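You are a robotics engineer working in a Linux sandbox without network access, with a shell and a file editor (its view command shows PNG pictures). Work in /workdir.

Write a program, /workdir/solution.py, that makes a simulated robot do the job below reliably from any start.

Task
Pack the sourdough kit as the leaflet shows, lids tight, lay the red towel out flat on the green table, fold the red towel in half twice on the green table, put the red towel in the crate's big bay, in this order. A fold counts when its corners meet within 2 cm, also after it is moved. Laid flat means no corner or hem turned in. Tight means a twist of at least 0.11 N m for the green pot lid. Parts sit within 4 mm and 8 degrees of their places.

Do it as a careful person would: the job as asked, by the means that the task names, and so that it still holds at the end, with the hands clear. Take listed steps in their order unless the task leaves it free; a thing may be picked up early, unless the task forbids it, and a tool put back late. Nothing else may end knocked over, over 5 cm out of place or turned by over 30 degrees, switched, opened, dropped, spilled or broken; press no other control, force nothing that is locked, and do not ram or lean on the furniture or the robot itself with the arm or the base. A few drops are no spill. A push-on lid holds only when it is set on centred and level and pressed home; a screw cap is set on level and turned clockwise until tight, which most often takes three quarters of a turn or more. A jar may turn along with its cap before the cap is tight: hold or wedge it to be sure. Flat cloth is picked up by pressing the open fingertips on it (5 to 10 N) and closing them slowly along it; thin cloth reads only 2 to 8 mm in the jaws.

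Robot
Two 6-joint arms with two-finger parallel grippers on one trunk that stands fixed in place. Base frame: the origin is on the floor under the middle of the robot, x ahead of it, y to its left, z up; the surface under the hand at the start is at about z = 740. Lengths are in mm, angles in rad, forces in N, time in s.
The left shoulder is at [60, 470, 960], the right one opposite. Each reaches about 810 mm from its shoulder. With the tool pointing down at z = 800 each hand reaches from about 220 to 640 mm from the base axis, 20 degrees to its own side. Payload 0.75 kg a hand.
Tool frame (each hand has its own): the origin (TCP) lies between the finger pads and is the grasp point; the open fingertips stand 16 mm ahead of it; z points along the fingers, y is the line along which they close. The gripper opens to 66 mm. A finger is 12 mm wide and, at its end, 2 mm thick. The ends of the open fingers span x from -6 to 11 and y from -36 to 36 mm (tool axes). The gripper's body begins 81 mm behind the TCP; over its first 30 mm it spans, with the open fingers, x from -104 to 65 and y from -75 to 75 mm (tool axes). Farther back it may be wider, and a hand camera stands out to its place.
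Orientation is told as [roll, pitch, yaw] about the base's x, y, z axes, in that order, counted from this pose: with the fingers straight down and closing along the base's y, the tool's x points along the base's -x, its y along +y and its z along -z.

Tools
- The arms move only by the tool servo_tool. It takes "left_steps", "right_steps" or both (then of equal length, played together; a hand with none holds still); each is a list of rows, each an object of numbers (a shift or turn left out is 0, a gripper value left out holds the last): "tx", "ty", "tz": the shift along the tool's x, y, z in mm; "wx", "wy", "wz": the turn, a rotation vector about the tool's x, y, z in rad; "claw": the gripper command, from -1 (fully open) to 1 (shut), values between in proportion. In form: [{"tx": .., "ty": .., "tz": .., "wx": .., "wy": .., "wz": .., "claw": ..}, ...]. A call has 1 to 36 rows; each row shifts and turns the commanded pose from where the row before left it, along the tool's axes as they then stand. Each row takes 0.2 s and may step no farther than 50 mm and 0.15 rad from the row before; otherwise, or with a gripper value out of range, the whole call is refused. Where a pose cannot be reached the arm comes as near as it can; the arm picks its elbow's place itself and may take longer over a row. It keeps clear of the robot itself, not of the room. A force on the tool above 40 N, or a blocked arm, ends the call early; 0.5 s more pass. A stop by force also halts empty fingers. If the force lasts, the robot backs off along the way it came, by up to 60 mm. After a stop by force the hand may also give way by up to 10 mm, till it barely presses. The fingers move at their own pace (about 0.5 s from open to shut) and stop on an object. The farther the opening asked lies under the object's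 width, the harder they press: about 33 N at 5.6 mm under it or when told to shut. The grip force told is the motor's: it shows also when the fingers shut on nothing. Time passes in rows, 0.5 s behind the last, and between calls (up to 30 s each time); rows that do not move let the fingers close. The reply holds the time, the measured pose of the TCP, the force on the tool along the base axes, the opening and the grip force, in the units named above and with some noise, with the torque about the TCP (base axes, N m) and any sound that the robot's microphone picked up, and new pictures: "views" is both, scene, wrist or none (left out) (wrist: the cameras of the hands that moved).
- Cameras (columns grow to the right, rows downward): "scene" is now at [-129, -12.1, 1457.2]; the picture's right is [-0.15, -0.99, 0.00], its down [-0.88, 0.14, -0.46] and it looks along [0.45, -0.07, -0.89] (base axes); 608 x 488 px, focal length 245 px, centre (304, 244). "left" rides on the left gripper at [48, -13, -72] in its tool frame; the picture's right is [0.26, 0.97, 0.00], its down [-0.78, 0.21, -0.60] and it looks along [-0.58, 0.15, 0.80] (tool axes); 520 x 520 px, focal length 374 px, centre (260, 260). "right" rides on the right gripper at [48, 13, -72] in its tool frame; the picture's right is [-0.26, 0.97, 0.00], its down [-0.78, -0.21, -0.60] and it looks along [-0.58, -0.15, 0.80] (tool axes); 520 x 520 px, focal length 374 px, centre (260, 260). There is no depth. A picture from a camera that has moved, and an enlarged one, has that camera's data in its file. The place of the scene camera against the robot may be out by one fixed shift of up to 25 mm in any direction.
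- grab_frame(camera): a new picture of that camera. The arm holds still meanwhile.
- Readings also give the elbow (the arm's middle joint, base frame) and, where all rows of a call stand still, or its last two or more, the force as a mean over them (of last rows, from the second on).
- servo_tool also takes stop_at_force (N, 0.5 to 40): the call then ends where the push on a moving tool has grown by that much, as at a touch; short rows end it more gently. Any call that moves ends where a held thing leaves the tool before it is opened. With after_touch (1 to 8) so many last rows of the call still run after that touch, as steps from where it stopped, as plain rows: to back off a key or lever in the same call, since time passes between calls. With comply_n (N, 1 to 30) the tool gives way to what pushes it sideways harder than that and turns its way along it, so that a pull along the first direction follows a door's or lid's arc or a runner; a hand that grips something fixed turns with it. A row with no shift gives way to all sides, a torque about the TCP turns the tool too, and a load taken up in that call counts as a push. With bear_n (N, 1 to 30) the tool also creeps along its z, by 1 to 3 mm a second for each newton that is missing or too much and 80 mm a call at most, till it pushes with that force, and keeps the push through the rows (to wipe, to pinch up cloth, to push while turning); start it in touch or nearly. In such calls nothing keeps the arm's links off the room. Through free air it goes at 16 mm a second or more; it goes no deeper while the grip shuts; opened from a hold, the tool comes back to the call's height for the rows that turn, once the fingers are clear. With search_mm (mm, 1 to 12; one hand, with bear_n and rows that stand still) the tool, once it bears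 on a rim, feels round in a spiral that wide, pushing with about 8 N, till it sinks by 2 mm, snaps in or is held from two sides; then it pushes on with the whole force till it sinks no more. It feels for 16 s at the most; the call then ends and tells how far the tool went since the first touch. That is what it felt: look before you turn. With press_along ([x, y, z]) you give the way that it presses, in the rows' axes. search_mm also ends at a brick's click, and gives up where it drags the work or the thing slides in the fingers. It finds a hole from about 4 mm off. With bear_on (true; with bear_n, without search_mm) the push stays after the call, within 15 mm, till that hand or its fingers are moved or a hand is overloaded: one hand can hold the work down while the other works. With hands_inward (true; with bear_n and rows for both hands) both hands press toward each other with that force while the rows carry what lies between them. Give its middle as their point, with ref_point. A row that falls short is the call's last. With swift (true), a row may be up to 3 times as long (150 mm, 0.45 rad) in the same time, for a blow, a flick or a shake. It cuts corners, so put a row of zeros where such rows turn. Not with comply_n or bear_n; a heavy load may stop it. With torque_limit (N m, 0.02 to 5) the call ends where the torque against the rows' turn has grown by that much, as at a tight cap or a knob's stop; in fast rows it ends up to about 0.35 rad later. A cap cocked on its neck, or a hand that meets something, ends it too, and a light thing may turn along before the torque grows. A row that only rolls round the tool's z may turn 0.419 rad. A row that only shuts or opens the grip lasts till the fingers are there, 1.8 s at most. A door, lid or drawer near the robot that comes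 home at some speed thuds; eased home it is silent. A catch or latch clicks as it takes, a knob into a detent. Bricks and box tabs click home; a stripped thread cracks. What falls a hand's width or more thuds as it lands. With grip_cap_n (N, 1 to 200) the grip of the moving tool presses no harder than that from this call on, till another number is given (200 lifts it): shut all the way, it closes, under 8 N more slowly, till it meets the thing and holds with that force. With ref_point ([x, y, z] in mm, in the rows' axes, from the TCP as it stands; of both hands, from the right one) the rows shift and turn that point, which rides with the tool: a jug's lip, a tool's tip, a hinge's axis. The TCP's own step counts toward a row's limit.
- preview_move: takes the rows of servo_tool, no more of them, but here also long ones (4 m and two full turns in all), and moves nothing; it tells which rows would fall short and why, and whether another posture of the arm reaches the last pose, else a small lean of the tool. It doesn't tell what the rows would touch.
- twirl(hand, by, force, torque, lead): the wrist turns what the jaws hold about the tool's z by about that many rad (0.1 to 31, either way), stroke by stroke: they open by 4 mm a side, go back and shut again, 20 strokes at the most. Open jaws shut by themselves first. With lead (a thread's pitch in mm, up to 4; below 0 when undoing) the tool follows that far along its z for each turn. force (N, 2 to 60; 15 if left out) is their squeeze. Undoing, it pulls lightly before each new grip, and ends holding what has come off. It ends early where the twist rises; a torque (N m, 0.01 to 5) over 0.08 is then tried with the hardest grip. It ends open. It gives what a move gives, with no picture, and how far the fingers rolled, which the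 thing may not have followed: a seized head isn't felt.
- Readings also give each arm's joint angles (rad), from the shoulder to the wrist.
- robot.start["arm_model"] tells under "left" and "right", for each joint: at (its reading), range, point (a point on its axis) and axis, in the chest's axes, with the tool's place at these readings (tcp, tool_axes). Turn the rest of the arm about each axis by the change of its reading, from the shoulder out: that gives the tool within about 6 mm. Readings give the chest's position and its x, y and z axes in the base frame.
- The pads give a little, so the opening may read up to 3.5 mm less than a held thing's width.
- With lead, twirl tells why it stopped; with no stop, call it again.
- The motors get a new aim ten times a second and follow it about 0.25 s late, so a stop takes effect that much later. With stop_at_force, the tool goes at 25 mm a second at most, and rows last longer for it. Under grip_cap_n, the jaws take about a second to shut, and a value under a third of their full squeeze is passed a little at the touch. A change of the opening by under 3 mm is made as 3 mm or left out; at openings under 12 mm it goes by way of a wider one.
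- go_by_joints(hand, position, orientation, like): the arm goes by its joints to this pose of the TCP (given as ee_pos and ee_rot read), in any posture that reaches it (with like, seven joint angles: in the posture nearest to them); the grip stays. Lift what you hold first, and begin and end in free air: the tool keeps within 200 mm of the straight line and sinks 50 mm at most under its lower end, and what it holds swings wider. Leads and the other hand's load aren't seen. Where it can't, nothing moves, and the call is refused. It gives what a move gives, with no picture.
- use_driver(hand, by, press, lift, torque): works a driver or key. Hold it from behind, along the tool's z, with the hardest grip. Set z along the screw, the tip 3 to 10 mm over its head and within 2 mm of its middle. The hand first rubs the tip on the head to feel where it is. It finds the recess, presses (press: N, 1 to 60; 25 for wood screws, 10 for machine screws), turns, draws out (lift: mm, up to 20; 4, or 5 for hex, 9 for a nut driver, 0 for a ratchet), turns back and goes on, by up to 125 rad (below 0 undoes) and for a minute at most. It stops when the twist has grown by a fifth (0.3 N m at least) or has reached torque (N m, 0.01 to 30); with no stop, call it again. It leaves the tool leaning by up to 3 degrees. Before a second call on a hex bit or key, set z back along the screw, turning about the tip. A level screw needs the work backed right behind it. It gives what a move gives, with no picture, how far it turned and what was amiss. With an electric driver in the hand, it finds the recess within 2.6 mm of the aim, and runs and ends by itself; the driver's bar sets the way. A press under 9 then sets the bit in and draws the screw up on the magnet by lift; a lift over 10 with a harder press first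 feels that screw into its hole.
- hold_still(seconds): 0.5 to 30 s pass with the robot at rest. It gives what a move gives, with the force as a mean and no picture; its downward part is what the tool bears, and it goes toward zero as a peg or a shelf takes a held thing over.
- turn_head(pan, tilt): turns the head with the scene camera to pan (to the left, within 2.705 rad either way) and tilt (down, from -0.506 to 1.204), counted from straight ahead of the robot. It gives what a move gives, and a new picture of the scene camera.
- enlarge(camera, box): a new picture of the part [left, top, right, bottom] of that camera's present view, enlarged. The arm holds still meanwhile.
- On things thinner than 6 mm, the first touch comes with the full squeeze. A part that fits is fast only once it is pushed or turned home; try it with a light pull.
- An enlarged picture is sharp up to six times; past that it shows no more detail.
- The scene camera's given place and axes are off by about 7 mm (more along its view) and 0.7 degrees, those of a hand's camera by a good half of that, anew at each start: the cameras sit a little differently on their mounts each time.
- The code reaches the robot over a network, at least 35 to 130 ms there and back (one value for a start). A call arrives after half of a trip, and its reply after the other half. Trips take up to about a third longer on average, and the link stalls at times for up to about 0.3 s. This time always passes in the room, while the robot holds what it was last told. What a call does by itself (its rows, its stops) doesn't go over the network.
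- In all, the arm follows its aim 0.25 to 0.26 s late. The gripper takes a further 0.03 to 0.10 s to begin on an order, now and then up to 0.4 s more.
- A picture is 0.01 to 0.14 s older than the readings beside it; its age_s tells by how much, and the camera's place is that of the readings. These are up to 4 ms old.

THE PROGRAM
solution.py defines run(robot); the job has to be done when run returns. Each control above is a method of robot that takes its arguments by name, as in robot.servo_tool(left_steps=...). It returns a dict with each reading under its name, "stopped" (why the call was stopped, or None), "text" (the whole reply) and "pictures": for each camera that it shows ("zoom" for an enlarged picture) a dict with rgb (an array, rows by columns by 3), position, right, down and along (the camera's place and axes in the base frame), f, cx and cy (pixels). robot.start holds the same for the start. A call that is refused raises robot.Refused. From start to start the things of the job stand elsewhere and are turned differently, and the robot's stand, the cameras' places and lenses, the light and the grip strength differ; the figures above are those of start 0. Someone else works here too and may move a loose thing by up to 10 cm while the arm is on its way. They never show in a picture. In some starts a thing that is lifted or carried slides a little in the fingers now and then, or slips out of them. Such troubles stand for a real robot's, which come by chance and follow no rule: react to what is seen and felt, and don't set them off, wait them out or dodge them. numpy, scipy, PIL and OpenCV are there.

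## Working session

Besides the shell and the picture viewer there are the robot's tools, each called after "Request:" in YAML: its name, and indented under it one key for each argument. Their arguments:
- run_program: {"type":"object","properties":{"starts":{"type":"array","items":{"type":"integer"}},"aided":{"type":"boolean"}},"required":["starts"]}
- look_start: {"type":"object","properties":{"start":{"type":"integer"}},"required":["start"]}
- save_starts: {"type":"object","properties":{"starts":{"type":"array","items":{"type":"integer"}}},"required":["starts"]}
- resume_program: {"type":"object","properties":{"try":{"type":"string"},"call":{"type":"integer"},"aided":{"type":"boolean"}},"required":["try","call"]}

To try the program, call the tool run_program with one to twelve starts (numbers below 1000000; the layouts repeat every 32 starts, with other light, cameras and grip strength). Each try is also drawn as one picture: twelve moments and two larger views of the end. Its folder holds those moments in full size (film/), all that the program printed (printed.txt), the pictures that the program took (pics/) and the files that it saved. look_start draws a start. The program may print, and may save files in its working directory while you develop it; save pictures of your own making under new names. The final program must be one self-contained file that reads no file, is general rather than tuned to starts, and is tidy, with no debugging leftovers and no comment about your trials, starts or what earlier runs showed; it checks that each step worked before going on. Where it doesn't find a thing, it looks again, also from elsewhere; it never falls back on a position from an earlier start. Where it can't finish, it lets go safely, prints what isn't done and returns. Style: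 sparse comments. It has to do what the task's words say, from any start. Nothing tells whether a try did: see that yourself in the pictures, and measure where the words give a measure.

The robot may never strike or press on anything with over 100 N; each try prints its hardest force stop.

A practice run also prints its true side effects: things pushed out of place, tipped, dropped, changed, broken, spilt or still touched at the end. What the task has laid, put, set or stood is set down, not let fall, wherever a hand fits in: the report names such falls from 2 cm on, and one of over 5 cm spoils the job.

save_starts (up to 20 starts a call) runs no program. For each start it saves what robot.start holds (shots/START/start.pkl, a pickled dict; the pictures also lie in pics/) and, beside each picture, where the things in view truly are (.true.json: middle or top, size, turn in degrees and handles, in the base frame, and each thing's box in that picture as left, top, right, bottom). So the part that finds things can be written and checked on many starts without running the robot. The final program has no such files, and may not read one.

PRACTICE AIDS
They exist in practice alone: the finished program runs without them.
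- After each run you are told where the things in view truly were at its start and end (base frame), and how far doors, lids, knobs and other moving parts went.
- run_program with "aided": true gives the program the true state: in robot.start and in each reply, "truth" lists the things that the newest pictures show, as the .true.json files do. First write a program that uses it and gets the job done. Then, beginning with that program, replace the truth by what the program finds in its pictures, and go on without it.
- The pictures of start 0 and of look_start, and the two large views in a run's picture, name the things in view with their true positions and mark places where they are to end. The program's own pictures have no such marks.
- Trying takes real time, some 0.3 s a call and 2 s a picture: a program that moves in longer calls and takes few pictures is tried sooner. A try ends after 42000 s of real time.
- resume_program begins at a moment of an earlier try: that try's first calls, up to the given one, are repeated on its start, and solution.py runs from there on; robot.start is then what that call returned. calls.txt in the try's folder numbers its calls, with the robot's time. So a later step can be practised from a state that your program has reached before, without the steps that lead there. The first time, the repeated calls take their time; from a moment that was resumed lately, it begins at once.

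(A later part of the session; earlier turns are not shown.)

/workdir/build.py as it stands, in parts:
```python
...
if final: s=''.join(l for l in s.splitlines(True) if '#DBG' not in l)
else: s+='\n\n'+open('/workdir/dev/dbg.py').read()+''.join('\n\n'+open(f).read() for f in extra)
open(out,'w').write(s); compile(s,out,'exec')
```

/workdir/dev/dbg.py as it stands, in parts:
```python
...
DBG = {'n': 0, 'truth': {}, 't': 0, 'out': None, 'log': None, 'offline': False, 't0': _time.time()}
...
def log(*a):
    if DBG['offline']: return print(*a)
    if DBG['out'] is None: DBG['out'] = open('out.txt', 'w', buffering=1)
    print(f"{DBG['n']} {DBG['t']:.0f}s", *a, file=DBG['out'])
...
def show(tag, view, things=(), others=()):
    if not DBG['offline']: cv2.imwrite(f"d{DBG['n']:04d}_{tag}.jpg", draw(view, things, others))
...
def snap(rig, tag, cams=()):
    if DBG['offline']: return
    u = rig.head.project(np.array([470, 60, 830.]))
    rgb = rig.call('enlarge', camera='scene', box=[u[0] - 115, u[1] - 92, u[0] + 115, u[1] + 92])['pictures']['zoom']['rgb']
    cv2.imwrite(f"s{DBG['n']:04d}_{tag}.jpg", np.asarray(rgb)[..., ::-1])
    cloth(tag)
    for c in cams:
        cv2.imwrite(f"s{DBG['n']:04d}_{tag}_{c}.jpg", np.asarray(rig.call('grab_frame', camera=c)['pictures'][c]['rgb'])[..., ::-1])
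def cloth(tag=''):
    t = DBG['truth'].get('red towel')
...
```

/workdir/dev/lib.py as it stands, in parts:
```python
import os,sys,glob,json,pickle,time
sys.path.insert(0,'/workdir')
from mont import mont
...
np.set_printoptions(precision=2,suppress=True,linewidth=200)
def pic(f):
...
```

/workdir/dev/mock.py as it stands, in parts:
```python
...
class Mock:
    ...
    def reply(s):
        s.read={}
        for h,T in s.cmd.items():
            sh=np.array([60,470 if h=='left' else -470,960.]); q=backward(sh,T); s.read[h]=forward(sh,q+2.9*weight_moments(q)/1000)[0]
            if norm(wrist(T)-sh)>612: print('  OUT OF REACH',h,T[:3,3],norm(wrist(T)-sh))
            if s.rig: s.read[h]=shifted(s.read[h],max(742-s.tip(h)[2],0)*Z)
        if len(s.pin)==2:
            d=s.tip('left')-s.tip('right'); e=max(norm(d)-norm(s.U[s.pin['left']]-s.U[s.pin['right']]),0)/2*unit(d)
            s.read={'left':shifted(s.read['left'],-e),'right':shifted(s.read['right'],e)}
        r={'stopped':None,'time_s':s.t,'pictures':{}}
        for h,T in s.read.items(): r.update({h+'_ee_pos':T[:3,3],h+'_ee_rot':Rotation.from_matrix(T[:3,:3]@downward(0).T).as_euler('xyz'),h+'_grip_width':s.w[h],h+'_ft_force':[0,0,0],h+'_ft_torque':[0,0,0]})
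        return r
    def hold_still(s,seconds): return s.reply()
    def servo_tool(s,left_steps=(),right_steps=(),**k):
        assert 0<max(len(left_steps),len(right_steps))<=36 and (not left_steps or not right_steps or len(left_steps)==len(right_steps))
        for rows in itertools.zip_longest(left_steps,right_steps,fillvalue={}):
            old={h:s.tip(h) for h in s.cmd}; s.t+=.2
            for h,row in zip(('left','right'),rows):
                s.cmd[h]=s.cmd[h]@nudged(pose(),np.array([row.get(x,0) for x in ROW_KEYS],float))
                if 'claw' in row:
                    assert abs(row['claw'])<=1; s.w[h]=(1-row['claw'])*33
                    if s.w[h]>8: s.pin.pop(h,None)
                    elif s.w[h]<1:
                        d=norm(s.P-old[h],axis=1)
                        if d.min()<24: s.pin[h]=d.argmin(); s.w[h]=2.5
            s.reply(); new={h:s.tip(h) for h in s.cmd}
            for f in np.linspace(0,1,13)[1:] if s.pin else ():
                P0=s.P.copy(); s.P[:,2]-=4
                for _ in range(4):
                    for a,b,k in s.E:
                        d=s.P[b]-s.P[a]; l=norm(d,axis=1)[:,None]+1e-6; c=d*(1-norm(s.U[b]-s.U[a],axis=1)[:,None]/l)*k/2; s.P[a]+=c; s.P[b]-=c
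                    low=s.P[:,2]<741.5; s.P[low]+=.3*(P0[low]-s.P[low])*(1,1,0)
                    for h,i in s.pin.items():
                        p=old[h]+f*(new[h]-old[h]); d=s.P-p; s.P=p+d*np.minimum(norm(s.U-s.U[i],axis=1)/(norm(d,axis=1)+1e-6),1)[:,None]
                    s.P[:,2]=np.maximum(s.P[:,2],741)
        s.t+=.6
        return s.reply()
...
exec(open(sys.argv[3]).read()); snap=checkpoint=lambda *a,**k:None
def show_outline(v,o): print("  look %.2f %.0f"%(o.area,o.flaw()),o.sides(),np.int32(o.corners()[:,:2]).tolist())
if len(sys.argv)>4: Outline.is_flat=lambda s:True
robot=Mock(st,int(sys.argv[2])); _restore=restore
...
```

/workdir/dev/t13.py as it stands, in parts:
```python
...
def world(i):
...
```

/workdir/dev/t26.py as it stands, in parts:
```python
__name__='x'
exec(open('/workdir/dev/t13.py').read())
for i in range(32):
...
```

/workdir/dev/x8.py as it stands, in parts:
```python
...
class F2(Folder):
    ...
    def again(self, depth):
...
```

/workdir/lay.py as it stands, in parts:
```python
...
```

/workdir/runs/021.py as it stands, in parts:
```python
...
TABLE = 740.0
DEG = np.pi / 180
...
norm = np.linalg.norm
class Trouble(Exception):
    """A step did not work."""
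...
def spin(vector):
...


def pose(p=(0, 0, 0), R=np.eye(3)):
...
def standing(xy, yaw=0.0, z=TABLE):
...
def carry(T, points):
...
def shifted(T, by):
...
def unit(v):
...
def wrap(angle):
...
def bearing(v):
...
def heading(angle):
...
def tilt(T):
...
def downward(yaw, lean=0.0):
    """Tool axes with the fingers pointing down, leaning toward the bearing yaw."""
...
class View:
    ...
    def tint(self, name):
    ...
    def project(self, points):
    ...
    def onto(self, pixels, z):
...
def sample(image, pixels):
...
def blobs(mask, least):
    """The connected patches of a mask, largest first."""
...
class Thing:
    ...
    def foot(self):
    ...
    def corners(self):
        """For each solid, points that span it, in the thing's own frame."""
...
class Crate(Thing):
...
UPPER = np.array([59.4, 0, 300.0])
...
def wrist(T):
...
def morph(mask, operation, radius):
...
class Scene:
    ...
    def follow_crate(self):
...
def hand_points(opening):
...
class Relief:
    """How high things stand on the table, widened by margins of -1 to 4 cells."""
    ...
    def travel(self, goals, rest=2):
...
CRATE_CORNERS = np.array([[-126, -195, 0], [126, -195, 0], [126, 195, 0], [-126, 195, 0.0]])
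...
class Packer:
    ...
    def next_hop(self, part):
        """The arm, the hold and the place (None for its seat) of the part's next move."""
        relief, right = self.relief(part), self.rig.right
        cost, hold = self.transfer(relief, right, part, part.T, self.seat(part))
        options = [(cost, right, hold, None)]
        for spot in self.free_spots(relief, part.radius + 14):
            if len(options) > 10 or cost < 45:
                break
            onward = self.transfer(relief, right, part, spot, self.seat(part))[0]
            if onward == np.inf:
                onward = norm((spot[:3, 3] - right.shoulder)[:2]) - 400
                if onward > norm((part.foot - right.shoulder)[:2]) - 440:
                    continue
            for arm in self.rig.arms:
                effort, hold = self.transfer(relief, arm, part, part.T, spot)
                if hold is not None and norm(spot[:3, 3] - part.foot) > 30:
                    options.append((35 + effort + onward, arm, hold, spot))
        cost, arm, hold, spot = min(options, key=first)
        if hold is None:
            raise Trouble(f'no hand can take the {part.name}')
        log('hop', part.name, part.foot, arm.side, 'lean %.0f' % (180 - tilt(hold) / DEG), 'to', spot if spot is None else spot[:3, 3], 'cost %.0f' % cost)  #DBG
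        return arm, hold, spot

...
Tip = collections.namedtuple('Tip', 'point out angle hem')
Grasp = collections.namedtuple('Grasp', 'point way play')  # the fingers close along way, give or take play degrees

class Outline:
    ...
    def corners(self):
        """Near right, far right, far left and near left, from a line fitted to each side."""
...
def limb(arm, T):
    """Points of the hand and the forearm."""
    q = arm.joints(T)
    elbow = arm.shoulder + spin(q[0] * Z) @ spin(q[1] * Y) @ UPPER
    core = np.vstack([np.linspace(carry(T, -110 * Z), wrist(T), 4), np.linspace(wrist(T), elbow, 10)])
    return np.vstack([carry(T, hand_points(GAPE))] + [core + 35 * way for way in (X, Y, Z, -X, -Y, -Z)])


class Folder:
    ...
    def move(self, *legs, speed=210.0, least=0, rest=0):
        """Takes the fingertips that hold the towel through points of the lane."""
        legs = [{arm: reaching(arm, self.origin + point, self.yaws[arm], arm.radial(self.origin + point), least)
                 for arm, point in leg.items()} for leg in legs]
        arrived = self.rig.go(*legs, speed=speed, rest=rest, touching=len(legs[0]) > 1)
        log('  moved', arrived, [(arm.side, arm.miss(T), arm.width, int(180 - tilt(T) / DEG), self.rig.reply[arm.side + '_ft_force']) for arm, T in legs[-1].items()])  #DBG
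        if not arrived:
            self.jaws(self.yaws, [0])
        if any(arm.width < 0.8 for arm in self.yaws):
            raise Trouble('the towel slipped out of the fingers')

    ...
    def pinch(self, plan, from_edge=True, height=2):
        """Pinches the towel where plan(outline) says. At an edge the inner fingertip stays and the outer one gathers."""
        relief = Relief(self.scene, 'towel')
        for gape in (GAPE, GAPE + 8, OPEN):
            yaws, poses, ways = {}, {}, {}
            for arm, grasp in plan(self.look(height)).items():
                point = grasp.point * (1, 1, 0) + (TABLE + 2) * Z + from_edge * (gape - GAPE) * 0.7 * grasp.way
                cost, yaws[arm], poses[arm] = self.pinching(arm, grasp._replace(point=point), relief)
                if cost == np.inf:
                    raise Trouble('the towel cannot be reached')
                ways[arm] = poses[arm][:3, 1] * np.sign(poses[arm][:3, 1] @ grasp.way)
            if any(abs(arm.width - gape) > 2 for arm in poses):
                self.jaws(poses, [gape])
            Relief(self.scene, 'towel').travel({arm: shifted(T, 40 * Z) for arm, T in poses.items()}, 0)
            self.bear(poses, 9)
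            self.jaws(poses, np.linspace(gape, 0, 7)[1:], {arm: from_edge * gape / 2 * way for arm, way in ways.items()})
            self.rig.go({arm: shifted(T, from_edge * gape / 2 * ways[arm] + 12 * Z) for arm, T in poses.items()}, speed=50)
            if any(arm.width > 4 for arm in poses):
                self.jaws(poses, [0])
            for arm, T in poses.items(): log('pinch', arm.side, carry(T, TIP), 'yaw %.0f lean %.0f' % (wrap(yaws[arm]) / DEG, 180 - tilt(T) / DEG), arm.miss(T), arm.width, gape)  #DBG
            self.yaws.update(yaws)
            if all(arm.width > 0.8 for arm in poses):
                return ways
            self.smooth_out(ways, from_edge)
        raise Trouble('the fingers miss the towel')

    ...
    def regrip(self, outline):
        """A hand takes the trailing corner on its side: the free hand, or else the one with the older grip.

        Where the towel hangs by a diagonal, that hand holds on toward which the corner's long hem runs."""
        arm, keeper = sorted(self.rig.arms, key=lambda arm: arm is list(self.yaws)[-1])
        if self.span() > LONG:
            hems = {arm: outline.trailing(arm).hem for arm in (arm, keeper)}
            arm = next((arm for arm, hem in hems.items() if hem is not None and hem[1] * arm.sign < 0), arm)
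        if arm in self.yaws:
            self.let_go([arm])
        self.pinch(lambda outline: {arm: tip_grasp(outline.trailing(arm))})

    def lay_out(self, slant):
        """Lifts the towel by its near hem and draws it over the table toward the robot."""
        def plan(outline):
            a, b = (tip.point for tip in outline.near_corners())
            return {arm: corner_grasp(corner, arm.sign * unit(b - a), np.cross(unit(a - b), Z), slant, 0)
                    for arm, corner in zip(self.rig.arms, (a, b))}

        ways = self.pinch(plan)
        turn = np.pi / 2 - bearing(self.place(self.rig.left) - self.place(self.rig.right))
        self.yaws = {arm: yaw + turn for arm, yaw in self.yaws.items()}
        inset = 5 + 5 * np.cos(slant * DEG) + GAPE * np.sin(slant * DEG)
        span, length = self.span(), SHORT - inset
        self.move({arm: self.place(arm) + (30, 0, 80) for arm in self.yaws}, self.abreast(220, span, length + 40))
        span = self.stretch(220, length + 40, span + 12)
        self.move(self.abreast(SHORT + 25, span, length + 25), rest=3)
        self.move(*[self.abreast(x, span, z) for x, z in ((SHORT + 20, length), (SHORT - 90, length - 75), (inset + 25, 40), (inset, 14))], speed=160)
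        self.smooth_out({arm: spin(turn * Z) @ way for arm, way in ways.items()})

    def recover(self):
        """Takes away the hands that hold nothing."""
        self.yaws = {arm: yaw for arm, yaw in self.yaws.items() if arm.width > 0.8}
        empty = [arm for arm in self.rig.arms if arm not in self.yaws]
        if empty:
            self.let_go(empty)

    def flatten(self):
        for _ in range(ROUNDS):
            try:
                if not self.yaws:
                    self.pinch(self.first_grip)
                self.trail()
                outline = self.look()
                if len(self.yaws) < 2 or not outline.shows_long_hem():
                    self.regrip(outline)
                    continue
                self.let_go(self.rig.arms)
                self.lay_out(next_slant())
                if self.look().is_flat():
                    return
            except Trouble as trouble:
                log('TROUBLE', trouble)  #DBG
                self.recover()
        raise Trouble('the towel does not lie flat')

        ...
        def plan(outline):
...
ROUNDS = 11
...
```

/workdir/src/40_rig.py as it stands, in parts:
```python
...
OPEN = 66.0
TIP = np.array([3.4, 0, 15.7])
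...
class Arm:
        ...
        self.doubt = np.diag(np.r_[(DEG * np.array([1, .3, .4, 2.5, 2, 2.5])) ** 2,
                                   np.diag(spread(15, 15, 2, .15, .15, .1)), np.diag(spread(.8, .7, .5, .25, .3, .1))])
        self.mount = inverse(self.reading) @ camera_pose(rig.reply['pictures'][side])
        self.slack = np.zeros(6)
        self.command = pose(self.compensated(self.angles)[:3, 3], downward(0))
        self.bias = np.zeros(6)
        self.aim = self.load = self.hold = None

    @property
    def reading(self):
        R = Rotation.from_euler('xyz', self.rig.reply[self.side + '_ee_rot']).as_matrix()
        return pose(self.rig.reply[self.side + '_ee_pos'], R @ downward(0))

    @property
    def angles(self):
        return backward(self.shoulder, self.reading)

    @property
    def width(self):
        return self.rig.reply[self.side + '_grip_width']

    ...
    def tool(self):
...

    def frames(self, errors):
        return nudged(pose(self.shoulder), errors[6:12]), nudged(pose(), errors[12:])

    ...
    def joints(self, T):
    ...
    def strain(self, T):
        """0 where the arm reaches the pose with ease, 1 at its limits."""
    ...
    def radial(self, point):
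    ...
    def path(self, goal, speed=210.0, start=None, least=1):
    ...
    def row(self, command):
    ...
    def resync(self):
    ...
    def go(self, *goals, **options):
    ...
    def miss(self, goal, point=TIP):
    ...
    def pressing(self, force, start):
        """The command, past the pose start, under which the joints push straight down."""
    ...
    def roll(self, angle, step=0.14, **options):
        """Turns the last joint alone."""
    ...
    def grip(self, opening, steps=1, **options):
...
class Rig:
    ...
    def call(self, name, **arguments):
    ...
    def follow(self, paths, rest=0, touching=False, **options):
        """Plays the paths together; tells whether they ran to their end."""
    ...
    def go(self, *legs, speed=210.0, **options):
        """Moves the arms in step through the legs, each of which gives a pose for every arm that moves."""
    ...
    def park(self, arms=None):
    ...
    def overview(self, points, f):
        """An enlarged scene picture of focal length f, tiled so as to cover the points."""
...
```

```bash
cd /workdir && cat > src/70_towel.py <<'EOF'
# ---------------------------------------------------------------- seeing the towel

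LONG, SHORT = 393.0, 353.0
STRIPES = 34.0  # their distance from the long hems
Tip = collections.namedtuple('Tip', 'point out angle hem')


def quadrangle(points):
    """The near right, far right, far left and near left corner, from a line fitted to each side."""
    box = np.c_[cv2.boxPoints(cv2.minAreaRect(np.float32(points[:, :2]))), points[:4, 2]]
    box = box[np.argsort([bearing(corner - box.mean(0)) for corner in box])]
    lines = []
    for a, b in zip(np.roll(box, 1, 0), box):
        along, inward = unit(b - a), np.cross(Z, unit(b - a))
        s, depth = (points - a) @ along, (points - a) @ inward
        near = (np.abs(s / norm(b - a) - 0.5) < 0.38) & (depth < 0.4 * depth.max())
        slope, offset = np.polyfit(s[near], depth[near], 1) if near.sum() > 20 else (0, 0)
        normal = inward - slope * along
        lines.append(np.r_[normal[:2], -offset - normal @ a])
    meets = np.cross(lines, np.roll(lines, -1, 0))
    return np.c_[meets[:, :2] / meets[:, 2:], box[:, 2]]


class Outline:
    """The towel's outline in a scene picture, cast on the plane at z, and its pointed places."""

    def __init__(self, view, z=TABLE + 2):
        red = morph(view.tint('red') > 0.5, cv2.MORPH_OPEN, 1)
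        pale = (view.tint('table') < 0.3) & (view.rgb[..., 1] > 0.9 * np.median(view.rgb[..., 1]))
        self.view, self.stripes = view, np.float32(pale & ~red & morph(red, cv2.MORPH_CLOSE, 14))
        patches = blobs(morph(red | (self.stripes > 0), cv2.MORPH_CLOSE, 4), 3000)
        if not patches:
            raise Trouble('the towel is not in view')
        pixels = max(cv2.findContours(np.uint8(patches[0]), cv2.RETR_EXTERNAL, cv2.CHAIN_APPROX_NONE)[0], key=len)
        points = ndimage.gaussian_filter1d(view.onto(pixels[:, 0], z), 1.5, axis=0, mode='wrap')
        run = np.r_[0, np.cumsum(norm(np.diff(points, axis=0), axis=1))]
        self.points = np.stack([np.interp(np.arange(0, run[-1], 2.0), run, column) for column in points.T], 1)
        self.area = cv2.contourArea(np.float32(self.points[:, :2])) / (LONG * SHORT)
        self.corners = quadrangle(self.points)
        self.sides = norm(self.corners - np.roll(self.corners, 1, 0), axis=1)  # near, right, far, left
        before, after = (unit(np.roll(self.points, 18 * way, 0) - np.roll(self.points, 3 * way, 0)) for way in (1, -1))
        angles = np.arctan2(np.cross(after, before)[:, 2], (before * after).sum(1)) % (2 * np.pi)
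        bulge = self.points - ndimage.gaussian_filter1d(self.points, 8, axis=0, mode='wrap')
        height = norm(bulge, axis=1) * (angles < 140 * DEG)
        peaks = (height > 2) & (height == ndimage.maximum_filter1d(height, 25, mode='wrap'))
        self.tips = [self.tip(k, -unit(before[k] + after[k]), angles[k]) for k in np.flatnonzero(peaks)]
        show_outline(view, self)  #DBG

    def tip(self, k, out, angle):
        """The stripes run beside the long hem, so they end in the other edge of a true corner."""
        inside = np.roll(self.points, -k, 0) - 9 * out
        before, after = (sample(self.stripes, self.view.project(inside[way * np.arange(4, 23)])).mean() for way in (-1, 1))
        is_corner = abs(before - after) > 0.15 and 60 * DEG < angle < 125 * DEG
        hem = spin(np.sign(before - after) * 135 * DEG * Z) @ out if is_corner else None
        return Tip(self.points[k] + 1.5 * out, out, angle, hem)

    def extreme(self, way):
        """The tip that sticks out farthest that way."""
        point = self.points[(self.points @ way).argmax()]
        close = self.points[norm(self.points - point, axis=1) < 45]
        return min([tip for tip in self.tips if norm(tip.point - point) < 25]
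                   + [Tip(point, unit(point - close.mean(0)), np.pi, None)], key=lambda tip: tip.angle)

    def trailing(self, arm):
        return self.extreme(unit([-1, 0.45 * arm.sign, 0]))

    def near_tips(self):
        return [self.extreme(unit([-1, side, 0])) for side in (1, -1)]

    def near_edge(self, away=X):
        """The left and the right end of the nearest edge."""
        depth = self.points @ away
        return quadrangle(self.points[depth < depth.min() + 110])[[3, 0]]

    def stripe_depths(self, left, right):
        """How far the stripes lie behind the edge between the two points, at places along it; 0 where none show."""
        edge = self.points[cKDTree(self.points).query(np.linspace(left, right, 16)[1:-1])[1]]
        depths = np.arange(0, 80, 2.0)
        marks = sample(self.stripes, self.view.project(edge[:, None] + depths[:, None] * np.cross(unit(left - right), Z)))
        return (marks.sum(1) > 3) * (marks @ depths) / (marks.sum(1) + 1e-6)

    def is_hem(self, left, right, tolerance=9):
        return (np.abs(self.stripe_depths(left, right) - STRIPES) < tolerance).mean() > 0.75

    def shows_long_hem(self):
        """Whether a long hem faces the robot, turned in or not."""
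        left, right = (tip.point for tip in self.near_tips())
        return self.area > 0.5 and norm(left - right) > 0.8 * LONG and (self.stripe_depths(left, right) > 0).mean() > 0.8

    def shows_whole_hem(self):
        left, right = self.near_tips()
        return (self.area > 0.5 and abs(norm(left.point - right.point) - LONG) < 18
                and max(left.angle, right.angle) < 120 * DEG and self.is_hem(left.point, right.point))

    def flaw(self):
        """How far it strays from a four-sided shape."""
        sides = np.vstack([np.linspace(a, b, 30) for a, b in zip(np.roll(self.corners, 1, 0), self.corners)])
        return cKDTree(self.points).query(sides)[0].max()

    def measures(self, width, depth, tolerance):
        return np.abs(self.sides - (width, depth, width, depth)).max() < tolerance

    def is_flat(self):
        return self.measures(LONG, SHORT, 16) and self.flaw() < 15 and self.is_hem(*self.corners[[3, 0]])
EOF
cat > src/75_fold.py <<'EOF'
# ---------------------------------------------------------------- handling the towel

GAPE = 50.0
MARGIN = 14.0  # between a pinch and the side of the towel
Grasp = collections.namedtuple('Grasp', 'point way play')  # the fingers close along way, give or take play degrees


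def tip_grasp(tip):
    """A pinch with the outer fingertip just inside the tip; at a true corner it closes across the long hem."""
    if tip.hem is None:
        return Grasp(tip.point - (GAPE / 2 + 10) * tip.out, -tip.out, 40 if tip.angle < 75 * DEG else 90)
    side = -np.sqrt(2) * tip.out - tip.hem
    way = unit(side + 0.18 * tip.hem)
    return Grasp(tip.point + MARGIN * tip.hem + 6 * side + GAPE / 2 * way, way, 20)


def reaching(arm, point, R, least=0, toward=None):
    """The pose with the fingertips at the point and the axes R leant outward by as nearly least degrees as will do."""
    axis, options = np.cross(heading(arm.radial(point) if toward is None else toward), Z), []
    for lean in sorted(range(0, 85, 2), key=lambda lean: abs(lean - least)):
        T = pose(point, spin(lean * DEG * axis) @ R) @ pose(-TIP)
        options.append((arm.strain(T), T))
        if options[-1][0] < 0.6:
            break
    return min(options, key=first)[1]


def abreast(arms, middle, angle, span):
    """Both hands' poses on a line across the bearing angle. Close together they lean apart, the far-reaching one more."""
    crowded, aside = np.interp(span, (170, 290), (1, 0)), np.clip(middle[1] / 20, -9, 9)
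    return {arm: reaching(arm, middle + arm.sign * span / 2 * heading(angle + np.pi / 2),
                          downward(angle - arm.sign * np.pi / 2, crowded * (23 - arm.sign * aside) * DEG)) for arm in arms}


def limb(arm, T):
    """Points of the hand and the forearm."""
    q = arm.joints(T)
    elbow = arm.shoulder + spin(q[0] * Z) @ spin(q[1] * Y) @ UPPER
    core = np.vstack([np.linspace(carry(T, -110 * Z), wrist(T), 4), np.linspace(wrist(T), elbow, 10)])
    return np.vstack([carry(T, hand_points(GAPE))] + [core + 35 * way for way in (X, Y, Z, -X, -Y, -Z)])


class Hands:
    """Pinches, carries and lets go of cloth."""

    def __init__(self, rig, scene):
        self.rig, self.scene = rig, scene
        self.holding = []  # the latest last

    def span(self):
        return norm(self.holding[0].tip - self.holding[-1].tip)

    def move(self, *legs, speed=210.0, rest=0):
        arrived = self.rig.go(*legs, speed=speed, rest=rest, touching=len(legs[0]) > 1)
        log('  moved', arrived, [(arm.side, arm.miss(T), arm.width, int(180 - tilt(T) / DEG), self.rig.reply[arm.side + '_ft_force']) for arm, T in legs[-1].items()])  #DBG
        if not arrived:
            self.jaws(self.holding, [0])
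        if any(arm.width < 0.8 for arm in self.holding):
            raise Trouble('the towel slipped out of the fingers')
        if not arrived:
            self.rig.go(legs[-1], speed=speed / 2)

    def jaws(self, arms, widths, shifts=None):
        """Takes the fingers through the widths while the hands shift evenly; tells whether they got to the end."""
        rows = {arm.side + '_steps': [{**(arm.row(shifted(arm.command, shifts[arm] / len(widths))) if shifts else {}),
                                       'claw': float(1 - 2 * width / OPEN)} for width in widths] for arm in arms}
        stopped = self.rig.call('servo_tool', **rows)['stopped']
        for arm in arms if stopped else ():
            arm.resync()
        return not stopped

    def bear(self, poses, force):
        self.rig.follow({arm: arm.path(shifted(T, 8 * Z), 90) + arm.path(arm.pressing(force, T), 70, shifted(T, 8 * Z))
                         for arm, T in poses.items()}, touching=True)

    def pinch(self, poses, ways, gape, above=None):
        """The inner fingertips stay while the outer ones gather the cloth along the ways; tells whether all hold some."""
        self.jaws(poses, [gape])
        Relief(self.scene, 'towel').travel(above or {arm: shifted(T, 40 * Z) for arm, T in poses.items()}, 0)
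        if above:
            self.rig.go({arm: shifted(T, 35 * Z) for arm, T in poses.items()}, speed=120)
        shut = {arm: shifted(T, gape / 2 * ways[arm]) for arm, T in poses.items()}
        for _ in range(3):
            self.bear({arm: shifted(T, -gape / 2 * ways[arm]) for arm, T in shut.items()}, 9)
            if self.jaws(poses, np.linspace(gape, 0, 2 + int(gape / 10))[1:], {arm: gape / 2 * ways[arm] for arm in poses}):
                break
            gape = max(arm.width for arm in poses)
        for arm, T in shut.items(): log('pinch', arm.side, carry(T, TIP), 'lean %.0f' % (180 - tilt(T) / DEG), arm.miss(T), arm.width, gape)  #DBG
        self.rig.go({arm: shifted(T, 12 * Z) for arm, T in shut.items()}, speed=50)
        self.holding += poses
        return all(arm.width > 0.8 for arm in poses)

    def smooth_out(self, poses, ways, gape=GAPE):
        """Opens the fingers while they bear down, the outer ones against the ways, which spreads the pleats again."""
        self.bear(poses, 6)
        self.jaws(poses, np.linspace(12, gape, 6), {arm: -(gape / 2 + 4) * way for arm, way in ways.items()})
        log('  smoothed', [(arm.side, arm.miss(T), arm.width) for arm, T in poses.items()])  #DBG
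        self.withdraw(poses)

    def let_go(self, arms):
        """Lowers what these hands hold, and opens them there."""
        relief, goals = Relief(self.scene, 'towel'), {}
        for arm in set(arms) & set(self.holding):
            room = -relief.depths(carry(arm.tool, hand_points(GAPE)))[2]
            if room > 30:
                goals[arm] = reaching(arm, arm.tip - (room - 15) * Z, arm.tool[:3, :3])
        if goals:
            self.rig.go(goals)
        self.jaws(arms, [GAPE])
        self.withdraw(arms)

    def withdraw(self, arms):
        self.holding = [arm for arm in self.holding if arm not in arms]
        self.rig.go(*[{arm: shifted(arm.tool, 20 * Z) @ pose(-back * Z) for arm in arms} for back in (0, 40)], speed=130)
        self.rig.park(arms)

    def recover(self):
        """Takes away the hands that hold nothing."""
        self.holding = [arm for arm in self.holding if arm.width > 0.8]
        empty = [arm for arm in self.rig.arms if arm not in self.holding]
        if empty:
            self.let_go(empty)


class HeldEdge:
    """An edge of the towel that both hands hold by its ends, with cloth that long behind it.

    A station is where the middle of the edge would lie, and the bearing from there into the cloth."""

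    def __init__(self, hands, left, right, length, lip):
        self.hands, self.arms = hands, hands.rig.arms
        self.span, self.length, self.inset = norm(left - right) - 2 * MARGIN, length, lip + GAPE
        self.drop = length - self.inset
        middle, angle = self.station(left, right)
        away = heading(angle)
        point = middle + (self.inset - GAPE / 2) * away + 2 * Z
        ways = dict.fromkeys(self.arms, away)
        above = abreast(self.arms, point + 70 * Z, angle, self.span)
        above = {arm: shifted(T, arm.sign * 30 * np.cross(Z, away)) for arm, T in above.items()}
        held = hands.pinch(abreast(self.arms, point, angle, self.span), ways, GAPE, above)
        self.state = np.r_[middle + self.inset * away + 14 * Z, angle]
        if not held:
            self.finish(middle, angle)
            raise Trouble('the fingers miss the towel')
        self.span += 3
        self.sweep(middle, angle, (self.inset + 30, 80), (self.inset + 0.4 * self.drop, self.drop + 40))

    @staticmethod
    def station(left, right):
        return np.r_[(left + right)[:2] / 2, TABLE], bearing(np.cross(left - right, Z))

    def sweep(self, middle, angle, *offsets, speed=150, rest=0):
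        """Takes the fingertips through places given by how far they lie behind and above the station."""
        legs = []
        for behind, above in offsets:
            state = np.r_[middle + behind * heading(angle) + above * Z, angle]
            change = state - self.state
            count = int(max(norm(change[:3]) / (0.2 * speed), abs(change[3]) / 0.09)) + 1
            legs += [abreast(self.arms, s[:3], s[3], self.span) for s in np.linspace(self.state, state, count + 1)[1:]]
            self.state = state
        self.hands.move(*legs, speed=240, rest=rest)

    def finish(self, middle, angle):
        poses = abreast(self.arms, middle + self.inset * heading(angle) + 2 * Z, angle, self.span)
        self.hands.smooth_out(poses, dict.fromkeys(self.arms, heading(angle)))

    def lay(self, middle, angle, lead):
        """Lays the cloth down toward the station; its free end lands farther off by lead and is drawn straight."""
        far, drop = self.length + lead, self.drop
        self.sweep(middle, angle, (far - 30, drop + 70), (far, drop + 25), rest=3)
        snap(self.hands.rig, 'hung')  #DBG
        self.sweep(middle, angle, (far - 5, drop), (far - 0.4 * drop, 0.75 * drop), (self.inset + 20, 32), (self.inset, 14), speed=130)
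        self.finish(middle, angle)

    def lay_half(self, middle, angle):
        """Draws the free end to the station at a shallow slope and lays the lower half down behind it."""
        drop, half = self.drop, self.length / 2
        self.sweep(middle, angle, (-20, drop + 40), (-70, drop + 14), rest=3)
        snap(self.hands.rig, 'hung')  #DBG
        self.sweep(middle, angle, (-10, drop - 14), (55, drop - 42), (half - 5, drop - half + 14), speed=120)

    def lay_back(self, left, right):
        """Brings the held edge down on the edge between the two points."""
        middle, angle = self.station(left, right)
        rest = self.length / 2 - self.inset
        self.sweep(middle, angle, (self.inset + 0.55 * rest, 0.72 * rest), (self.inset + 18, 32), (self.inset, 16), speed=100)
        snap(self.hands.rig, 'laid')  #DBG
        self.finish(middle, angle)


class Folder:
    """Works in a lane of the table to the left of the crate; its origin is the middle of the flat towel's near hem."""

    def __init__(self, rig, scene):
        self.rig, self.scene, self.hands = rig, scene, Hands(rig, scene)

    @property
    def origin(self):
        crate = carry(self.scene.crate.T, CRATE_CORNERS)[:, 1].max()
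        return np.array([max(self.scene.table.foot[0] - 340, 268), np.clip(crate + 245, 30, 120), TABLE])

    def look(self, height=2):
        origin = self.origin
        return Outline(self.rig.overview(origin + [[-25, -400, 0], [-25, 400, 0], [480, 0, 0]], 1040), TABLE + height)

    def pinching(self, arm, grasp, relief):
        """The cost and the tool pose of the best way to make that pinch."""
        others = [cKDTree(limb(other, other.tool)) for other in self.hands.holding if other is not arm]
        options = []
        for half, off in itertools.product((-90, 90), range(-grasp.play, grasp.play + 1, 10)):
            yaw = bearing(grasp.way) + (half + off) * DEG
            for least in (0, 14, 28):
                T = reaching(arm, grasp.point, downward(yaw), least, yaw)
                cost = relief.cost(arm, shifted(T, 6 * Z), hand_points(GAPE), 35) / 3 + abs(off) + (180 - tilt(T) / DEG) / 2
                if cost < np.inf and all(other.query(limb(arm, T))[0].min() > 20 for other in others):
                    options.append((cost + 15 * abs(wrap(yaw - arm.radial(grasp.point))), T))
                    break
        return min(options, key=first, default=(np.inf, None))

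    def pinch(self, plan):
        """Pinches the towel where plan(outline) says, farther in after each miss."""
        relief = Relief(self.scene, 'towel')
        for gape in (GAPE, GAPE + 8, OPEN):
            poses, ways = {}, {}
            for arm, grasp in plan(self.look()).items():
                point = grasp.point + 0.7 * (gape - GAPE) * grasp.way
                cost, poses[arm] = self.pinching(arm, grasp._replace(point=point), relief)
                if cost == np.inf:
                    raise Trouble('the towel cannot be reached')
                ways[arm] = poses[arm][:3, 1] * np.sign(poses[arm][:3, 1] @ grasp.way)
            if self.hands.pinch(poses, ways, gape):
                return
            self.hands.let_go(poses)
        raise Trouble('the fingers miss the towel')

    def first_grip(self, outline):
        """Both near corners if the towel lies fairly open, or else its handiest tip."""
        relief = Relief(self.scene, 'towel')
        both = {arm: tip_grasp(tip) for arm, tip in zip(self.rig.arms, outline.near_tips())}
        if ((outline.area > 0.6 or outline.shows_long_hem()) and norm(np.subtract(*[g.point for g in both.values()])) > 240
                and all(self.pinching(arm, grasp, relief)[0] < np.inf for arm, grasp in both.items())):
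            return both
        tips = sorted(outline.tips, key=lambda tip: tip.angle)[:3]
        tips += [outline.extreme(way)._replace(angle=np.pi, hem=None) for way in (Y, -Y, -X)]
        _, arm, tip = min(((self.pinching(arm, tip_grasp(tip), relief)[0] / 3 + tip.angle / DEG + 30 * (tip.hem is None)
                            + 100 * (tip.point[0] < 265), arm, tip) for arm in self.rig.arms for tip in tips), key=first)
        return {arm: tip_grasp(tip)}

    def regrip(self, outline):
        """A hand takes the trailing corner on its side: the free hand, or else the one with the older grip.

        Where the towel hangs by a diagonal, that hand holds on toward which the corner's long hem runs."""
        holding = self.hands.holding
        arm, keeper = sorted(self.rig.arms, key=lambda arm: arm is holding[-1])
        if arm in holding:
            if outline.shows_long_hem():
                return self.hands.let_go(self.rig.arms)
            if self.hands.span() > LONG:
                hems = {arm: outline.trailing(arm).hem for arm in (arm, keeper)}
                arm = next((arm for arm, hem in hems.items() if hem is not None and hem[1] * arm.sign < 0), arm)
            self.hands.let_go([arm])
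            if outline.area < 0.38:
                return
        self.pinch(lambda outline: {arm: tip_grasp(outline.trailing(arm))})

    def hanging(self, x, ys, z, least=0):
        return {arm: reaching(arm, np.array([x, y, TABLE + max(z, 15)]), downward(-arm.sign * 50 * DEG), least)
                for arm, y in ys.items()}

    def stretch(self):
        """Moves the hands apart till the towel holds them back; returns their places across the lane."""
        middle, span = self.origin[1], max(self.hands.span(), 200)
        while span < 520:
            self.hands.move(self.hanging(430, {arm: middle + arm.sign * span / 2 for arm in self.rig.arms}, 420))
            if self.hands.span() < span - 8:
                break
            span += 20
        log('span', span, self.hands.span())  #DBG
        return {arm: middle + arm.sign * (self.hands.span() / 2 + 1) for arm in self.rig.arms}

    def hanging_length(self):
        outline, top = self.look(), self.hands.holding[0].tip
        eye, lowest = outline.view.eye, outline.extreme(-X).point
        bottom = eye + (lowest - eye) * (top[0] - 8 - eye[0]) / (lowest[0] - eye[0])
        log('length', top[2] - bottom[2], top)  #DBG
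        return np.clip(top[2] - bottom[2], 150, 490)

    def trail(self):
        """Lets the towel hang and draws it away over the table, so that its lowest part trails toward the robot."""
        holding = self.hands.holding
        top = max(arm.tip[2] for arm in holding) + 60
        self.hands.move({arm: reaching(arm, np.r_[arm.tip[:2], top], arm.tool[:3, :3]) for arm in holding})
        if len(holding) == 1:
            lanes = [{holding[0]: holding[0].sign * y} for y in (70, 0, 0, 40, 130)]
            self.hands.move(self.hanging(390, lanes.pop(0), 540), rest=3)
        else:
            lanes = [self.stretch()] * 4
        length = self.hanging_length()
        self.hands.move(self.hanging(232, lanes[0], length + 35), rest=3)
        self.hands.move(*[self.hanging(x, ys, length + z, 24)
                          for (x, z), ys in zip(((240, 15), (410, -65), (583, -290)), lanes[1:])], speed=160)

    def lay_out(self, outline):
        """Lifts the towel by its near hem and draws it over the table toward the robot."""
        left, right = (tip.point for tip in outline.near_tips())
        edge = HeldEdge(self.hands, *outline.near_edge(np.cross(unit(left - right), Z)), SHORT, 6)
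        edge.lay(self.origin, 0, 25)

    def flatten(self):
        for _ in range(ROUNDS):
            try:
                outline = self.look()
                if self.hands.holding:
                    self.regrip(outline)
                elif outline.is_flat():
                    return
                elif outline.shows_whole_hem():
                    self.lay_out(outline)
                else:
                    self.pinch(self.first_grip)
            except Trouble as trouble:
                log('TROUBLE', trouble)  #DBG
                self.hands.recover()
            while self.hands.holding:
                try:
                    self.trail()
                    break
                except Trouble as trouble:
                    log('TROUBLE', trouble)  #DBG
                    self.hands.let_go(sorted(self.hands.holding, key=lambda arm: arm.width)[:1])
        raise Trouble('the towel does not lie flat')

    def double(self, edge, middle, angle, is_straight):
        """Lays the lower half down away from the robot, and the upper half back on it."""
        for _ in range(3):
            edge.lay_half(middle, angle)
            outline = self.look(3)
            ends = outline.near_edge(heading(angle))
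            log('half', ends[:, :2].tolist(), cKDTree(outline.points).query(ends)[0], np.int32(outline.stripe_depths(*ends)), 'off', ends.mean(0) - middle)  #DBG
            if is_straight(outline, *ends) and cKDTree(outline.points).query(ends)[0].max() < 14:
                break
            edge.sweep(middle, angle, (0.4 * edge.length, edge.drop + 40))
        else:
            edge.lay_half(middle, angle)
            ends = self.look(3).near_edge(heading(angle))
        edge.lay_back(*ends)

    def fold_lengthwise(self):
        """Leaves the doubled towel aslant, so that both hands reach its right end."""
        origin, angle = self.origin, -20 * DEG
        corner = np.array([max(origin[0], 305), origin[1] - 150, TABLE])
        edge = HeldEdge(self.hands, *self.look().corners[[3, 0]], SHORT, 6)
        self.double(edge, corner + LONG / 2 * heading(angle + np.pi / 2), angle, Outline.is_hem)
        outline = self.look(5)
        log('fold1', np.int32(outline.stripe_depths(*outline.corners[[3, 0]])))  #DBG

    def fold_across(self):
        edge = HeldEdge(self.hands, *self.look(5).corners[:2], LONG, 8)
        self.double(edge, np.array([self.origin[0] + 15, 140, TABLE]), 0, lambda outline, left, right: True)
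        self.look(8)

    def stow(self):
        """Lifts the folded towel by its open edges and lays it into the bay."""
        crate = self.scene.crate
        angle = (bearing(crate.T[:3, 0]) + 30 * DEG) % (np.pi / 2) - 30 * DEG
        edge = HeldEdge(self.hands, *self.look(8).corners[[3, 0]], LONG / 2, 10)
        edge.lay(carry(crate.T, Crate.BAY) - (LONG / 4 - 1) * heading(angle), angle, 4)
        self.look(12)
EOF
python3 - <<'EOF'
import re
p='/workdir/src/40_rig.py'; s=open(p).read()
s=s.replace("""    def frames(self, errors):""","""    @property
    def tip(self):
        return carry(self.tool, TIP)

    def frames(self, errors):""")
open(p,'w').write(s)
p='/workdir/dev/dbg.py'; s=open(p).read()
s=s.replace('o.sides()','o.sides').replace('o.corners()','o.corners'); open(p,'w').write(s)
p='/workdir/dev/mock.py'; s=open(p).read()
s=s.replace('o.sides()','o.sides').replace('o.corners()','o.corners').replace("if len(sys.argv)>4: Outline.is_flat=lambda s:True","Outline.stripe_depths=lambda s,a,b:np.full(14,34.)"); open(p,'w').write(s)
EOF
cat > dev/t29.py <<'EOF'
__name__='x'
exec(open('/workdir/dev/t13.py').read())
rig,s,p=world(3); s.packed=list(s.parts); s.rest.T=None; s.towel*=0
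def rep(P,op=50):
    r=Relief(s,'towel')
    return ' '.join('%s ln%2.0f st%.1f tl%3.0f d%4.0f|'%(a.side[0],180-tilt(T)/DEG,a.strain(T),T[2,1]/DEG,r.depths(carry(shifted(T,0*Z),hand_points(op)[12:]))[2]) for a,T in P.items())
print('fold2 pickup')
s.crate.T=standing((450,-205-195),np.pi); s.follow_crate()
for cx in (293,305,320,340):
  for cy in (-140,-110,-70,-40):
    l=np.array([cx,cy,TABLE]); r=l+176*heading(-20*DEG); m,a=HeldEdge.station(l,r)
    print(cx,cy,rep(abreast(rig.arms,m+33*heading(a)+2*Z,a,148)),' high',rep(abreast(rig.arms,m+190*heading(a)+375*Z,a,148)))
print('fold2 lay'); 
for x in (270,285,325,350):
  print(x,rep(abreast(rig.arms,np.array([x+58,140,742.]),0,151),0),rep(abreast(rig.arms,np.array([x+29,140,742.]),0,151)),rep(abreast(rig.arms,np.array([x-70,140,1090.]),0,151)),rep(abreast(rig.arms,np.array([x+191,140,892.]),0,151)))
print('bay')
for yaw in (-20,0,20,45,70,90,110):
 for bx,by in ((370,-150),(410,-150),(370,-190),(410,-190)):
  s.crate.T=standing((bx,by),yaw*DEG)@pose(-Crate.BAY*(1,1,0)); s.follow_crate(); a=(yaw*DEG+30*DEG)%(np.pi/2)-30*DEG
  m=carry(s.crate.T,Crate.BAY)-97*heading(a)
  print(yaw,bx,by,rep(abreast(rig.arms,m+31*heading(a)+4*Z,a,151)),'far',rep(abreast(rig.arms,m+196*heading(a)+136*Z,a,151),0)[:25],'pick',rep(abreast(rig.arms,np.array([330,140,743.]),0,151))[-7:])
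EOF
python3 dev/t29.py
```

```text
fold2 pickup
293 -140 l ln30 st0.2 tl  0 d  19| r ln16 st0.0 tl  0 d  35|  high l ln24 st0.6 tl -1 d-378| r ln49 st0.4 tl-43 d-356|
293 -110 l ln28 st0.0 tl  0 d  16| r ln18 st0.0 tl  0 d  -7|  high l ln21 st0.3 tl  0 d-380| r ln55 st0.4 tl-47 d-354|
293 -70 l ln26 st0.0 tl  0 d  12| r ln20 st0.5 tl  0 d  -7|  high l ln19 st0.0 tl  0 d-380| r ln63 st0.6 tl-50 d-346|
293 -40 l ln25 st0.0 tl  0 d  -5| r ln19 st0.5 tl -5 d  -4|  high l ln18 st0.0 tl  0 d-380| r ln70 st0.6 tl-53 d-329|
305 -140 l ln30 st0.3 tl  0 d   5| r ln16 st0.0 tl  0 d  17|  high l ln26 st0.5 tl -2 d-377| r ln51 st0.5 tl-44 d-356|
305 -110 l ln28 st0.0 tl  0 d  -5| r ln18 st0.0 tl  0 d  -7|  high l ln21 st0.5 tl  0 d-380| r ln57 st0.5 tl-47 d-353|
305 -70 l ln26 st0.0 tl  0 d  -6| r ln19 st0.5 tl -2 d  -6|  high l ln19 st0.0 tl  0 d-380| r ln66 st0.5 tl-51 d-337|
305 -40 l ln25 st0.0 tl  0 d  -6| r ln19 st0.5 tl -7 d  -3|  high l ln18 st0.0 tl  0 d-380| r ln72 st0.7 tl-53 d-325|
320 -140 l ln30 st0.4 tl  0 d  -5| r ln16 st0.0 tl  0 d  12|  high l ln28 st0.5 tl -3 d-377| r ln52 st0.6 tl-44 d-355|
320 -110 l ln28 st0.0 tl  0 d  -5| r ln18 st0.3 tl  0 d  -7|  high l ln23 st0.5 tl -1 d-379| r ln58 st0.6 tl-48 d-352|
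320 -70 l ln26 st0.0 tl  0 d  -6| r ln17 st0.5 tl -5 d  -4|  high l ln19 st0.2 tl  0 d-380| r ln67 st0.6 tl-51 d-334|
320 -40 l ln25 st0.0 tl  0 d  -6| r ln19 st0.5 tl-11 d  -2|  high l ln18 st0.0 tl  0 d-380| r ln73 st0.8 tl-53 d-321|
340 -140 l ln31 st0.4 tl -1 d  -4| r ln16 st0.3 tl  0 d  34|  high l ln30 st0.5 tl -4 d-376| r ln55 st0.6 tl-46 d-353|
340 -110 l ln28 st0.0 tl  0 d  -5| r ln17 st0.6 tl -2 d  -0|  high l ln25 st0.5 tl -2 d-378| r ln63 st0.5 tl-49 d-342|
340 -70 l ln26 st0.0 tl  0 d  -6| r ln17 st0.5 tl -9 d  -3|  high l ln19 st0.4 tl  0 d-380| r ln71 st0.7 tl-52 d-326|
340 -40 l ln25 st0.0 tl  0 d  -6| r ln19 st0.5 tl-14 d  -0|  high l ln18 st0.1 tl  0 d-380| r ln74 st1.0 tl-53 d-318|
fold2 lay
270 l ln16 st0.4 tl  0 d  -7| r ln30 st0.0 tl  0 d  -5| l ln16 st0.5 tl  0 d  -7| r ln30 st0.2 tl  0 d  -5| l ln16 st0.0 tl  0 d-262| r ln30 st0.0 tl  0 d-260| l ln16 st0.0 tl  0 d-157| r ln35 st0.4 tl -4 d-152|
285 l ln16 st0.3 tl  0 d  -7| r ln30 st0.0 tl  0 d  -5| l ln16 st0.4 tl  0 d  -7| r ln30 st0.1 tl  0 d  -5| l ln16 st0.0 tl  0 d-262| r ln30 st0.0 tl  0 d-260| l ln16 st0.0 tl  0 d-157| r ln37 st0.5 tl -5 d-151|
325 l ln16 st0.0 tl  0 d  -7| r ln30 st0.0 tl  0 d  -5| l ln16 st0.2 tl  0 d  -7| r ln30 st0.0 tl  0 d  -5| l ln16 st0.0 tl  0 d-313| r ln30 st0.2 tl  0 d-303| l ln16 st0.0 tl  0 d-157| r ln43 st0.6 tl-10 d-147|
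350 l ln16 st0.0 tl  0 d  -7| r ln30 st0.0 tl  0 d  -5| l ln16 st0.1 tl  0 d  -7| r ln30 st0.0 tl  0 d  -5| l ln16 st0.0 tl  0 d-355| r ln30 st0.4 tl  0 d-353| l ln16 st0.0 tl  0 d-157| r ln48 st0.6 tl-14 d-144|
bay
-20 370 -150 l ln29 st0.0 tl  0 d -12| r ln17 st0.9 tl  0 d   1| far l ln56 st0.5 tl 25 d-112| pick  d  -6|
-20 410 -150 l ln29 st0.0 tl  0 d -12| r ln17 st0.7 tl  0 d -10| far l ln67 st0.5 tl 35 d -98| pick  d  -6|
-20 370 -190 l ln31 st0.0 tl  0 d -12| r ln40 st0.9 tl-10 d  62| far l ln68 st0.6 tl 34 d -97| pick  d  -6|
-20 410 -190 l ln31 st0.5 tl  0 d -12| r ln15 st0.7 tl  0 d -13| far l ln96 st1.0 tl 47 d -22| pick  d  -6|
0 370 -150 l ln30 st0.1 tl  0 d -12| r ln16 st0.5 tl  0 d -12| far l ln37 st0.5 tl  5 d-130| pick  d  -6|
0 410 -150 l ln30 st0.0 tl  0 d -12| r ln16 st0.2 tl  0 d -12| far l ln44 st0.6 tl 10 d-129| pick  d  -6|
0 370 -190 l ln32 st0.0 tl  0 d -11| r ln14 st0.5 tl  0 d -14| far l ln46 st0.5 tl  9 d-123| pick  d  -6|
0 410 -190 l ln32 st0.0 tl  0 d -11| r ln14 st0.2 tl  0 d -14| far l ln55 st0.5 tl 15 d-114| pick  d  -6|
20 370 -150 l ln32 st0.5 tl  0 d  22| r ln14 st0.0 tl  0 d -14| far l ln29 st0.0 tl  0 d-133| pick  d  -6|
20 410 -150 l ln32 st0.4 tl  0 d -11| r ln14 st0.0 tl  0 d -14| far l ln29 st0.4 tl  0 d-133| pick  d  -6|
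20 370 -190 l ln32 st0.2 tl  0 d  22| r ln14 st0.0 tl  0 d -14| far l ln31 st0.4 tl  0 d-132| pick  d  -6|
20 410 -190 l ln32 st0.0 tl  0 d -11| r ln14 st0.0 tl  0 d -14| far l ln37 st0.5 tl  2 d-129| pick  d  -6|
45 370 -150 l ln32 st0.0 tl  0 d  46| r ln14 st0.0 tl  0 d -14| far l ln27 st0.0 tl  0 d-128| pick  d   6|
45 410 -150 l ln32 st0.0 tl  0 d  20| r ln14 st0.0 tl  0 d -14| far l ln27 st0.0 tl  0 d-128| pick  d  -6|
45 370 -190 l ln34 st0.5 tl -1 d  46| r ln14 st0.0 tl  0 d -14| far l ln29 st0.0 tl  0 d-127| pick  d  -6|
45 410 -190 l ln38 st0.6 tl -2 d  38| r ln14 st0.0 tl  0 d -14| far l ln29 st0.0 tl  0 d-127| pick  d  -6|
70 370 -150 l ln29 st0.0 tl  0 d -12| r ln17 st0.9 tl  0 d   1| far l ln56 st0.5 tl 25 d-111| pick  d  -6|
70 410 -150 l ln29 st0.0 tl  0 d -12| r ln17 st0.7 tl  0 d -14| far l ln67 st0.5 tl 35 d -98| pick  d  -6|
70 370 -190 l ln31 st0.0 tl  0 d -12| r ln40 st0.9 tl-10 d  62| far l ln68 st0.6 tl 34 d -97| pick  d  -6|
70 410 -190 l ln31 st0.5 tl  0 d -12| r ln15 st0.7 tl  0 d -15| far l ln96 st1.0 tl 47 d -38| pick  d  -6|
90 370 -150 l ln30 st0.1 tl  0 d -12| r ln16 st0.5 tl  0 d -15| far l ln37 st0.5 tl  5 d-132| pick  d  -6|
90 410 -150 l ln30 st0.0 tl  0 d -12| r ln16 st0.2 tl  0 d -15| far l ln44 st0.6 tl 10 d-125| pick  d  -6|
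90 370 -190 l ln32 st0.0 tl  0 d -11| r ln14 st0.5 tl  0 d -15| far l ln46 st0.5 tl  9 d-123| pick  d  -6|
90 410 -190 l ln32 st0.0 tl  0 d -11| r ln14 st0.2 tl  0 d -15| far l ln55 st0.5 tl 15 d-114| pick  d  -6|
110 370 -150 l ln32 st0.5 tl  0 d  22| r ln14 st0.0 tl  0 d -15| far l ln29 st0.0 tl  0 d-144| pick  d  -6|
110 410 -150 l ln32 st0.4 tl  0 d -11| r ln14 st0.0 tl  0 d -15| far l ln29 st0.4 tl  0 d-144| pick  d  -6|
110 370 -190 l ln32 st0.2 tl  0 d  22| r ln14 st0.0 tl  0 d -15| far l ln31 st0.4 tl  0 d-144| pick  d  -6|
110 410 -190 l ln32 st0.0 tl  0 d -11| r ln14 st0.0 tl  0 d -15| far l ln37 st0.5 tl  2 d-134| pick  d  -6|
```

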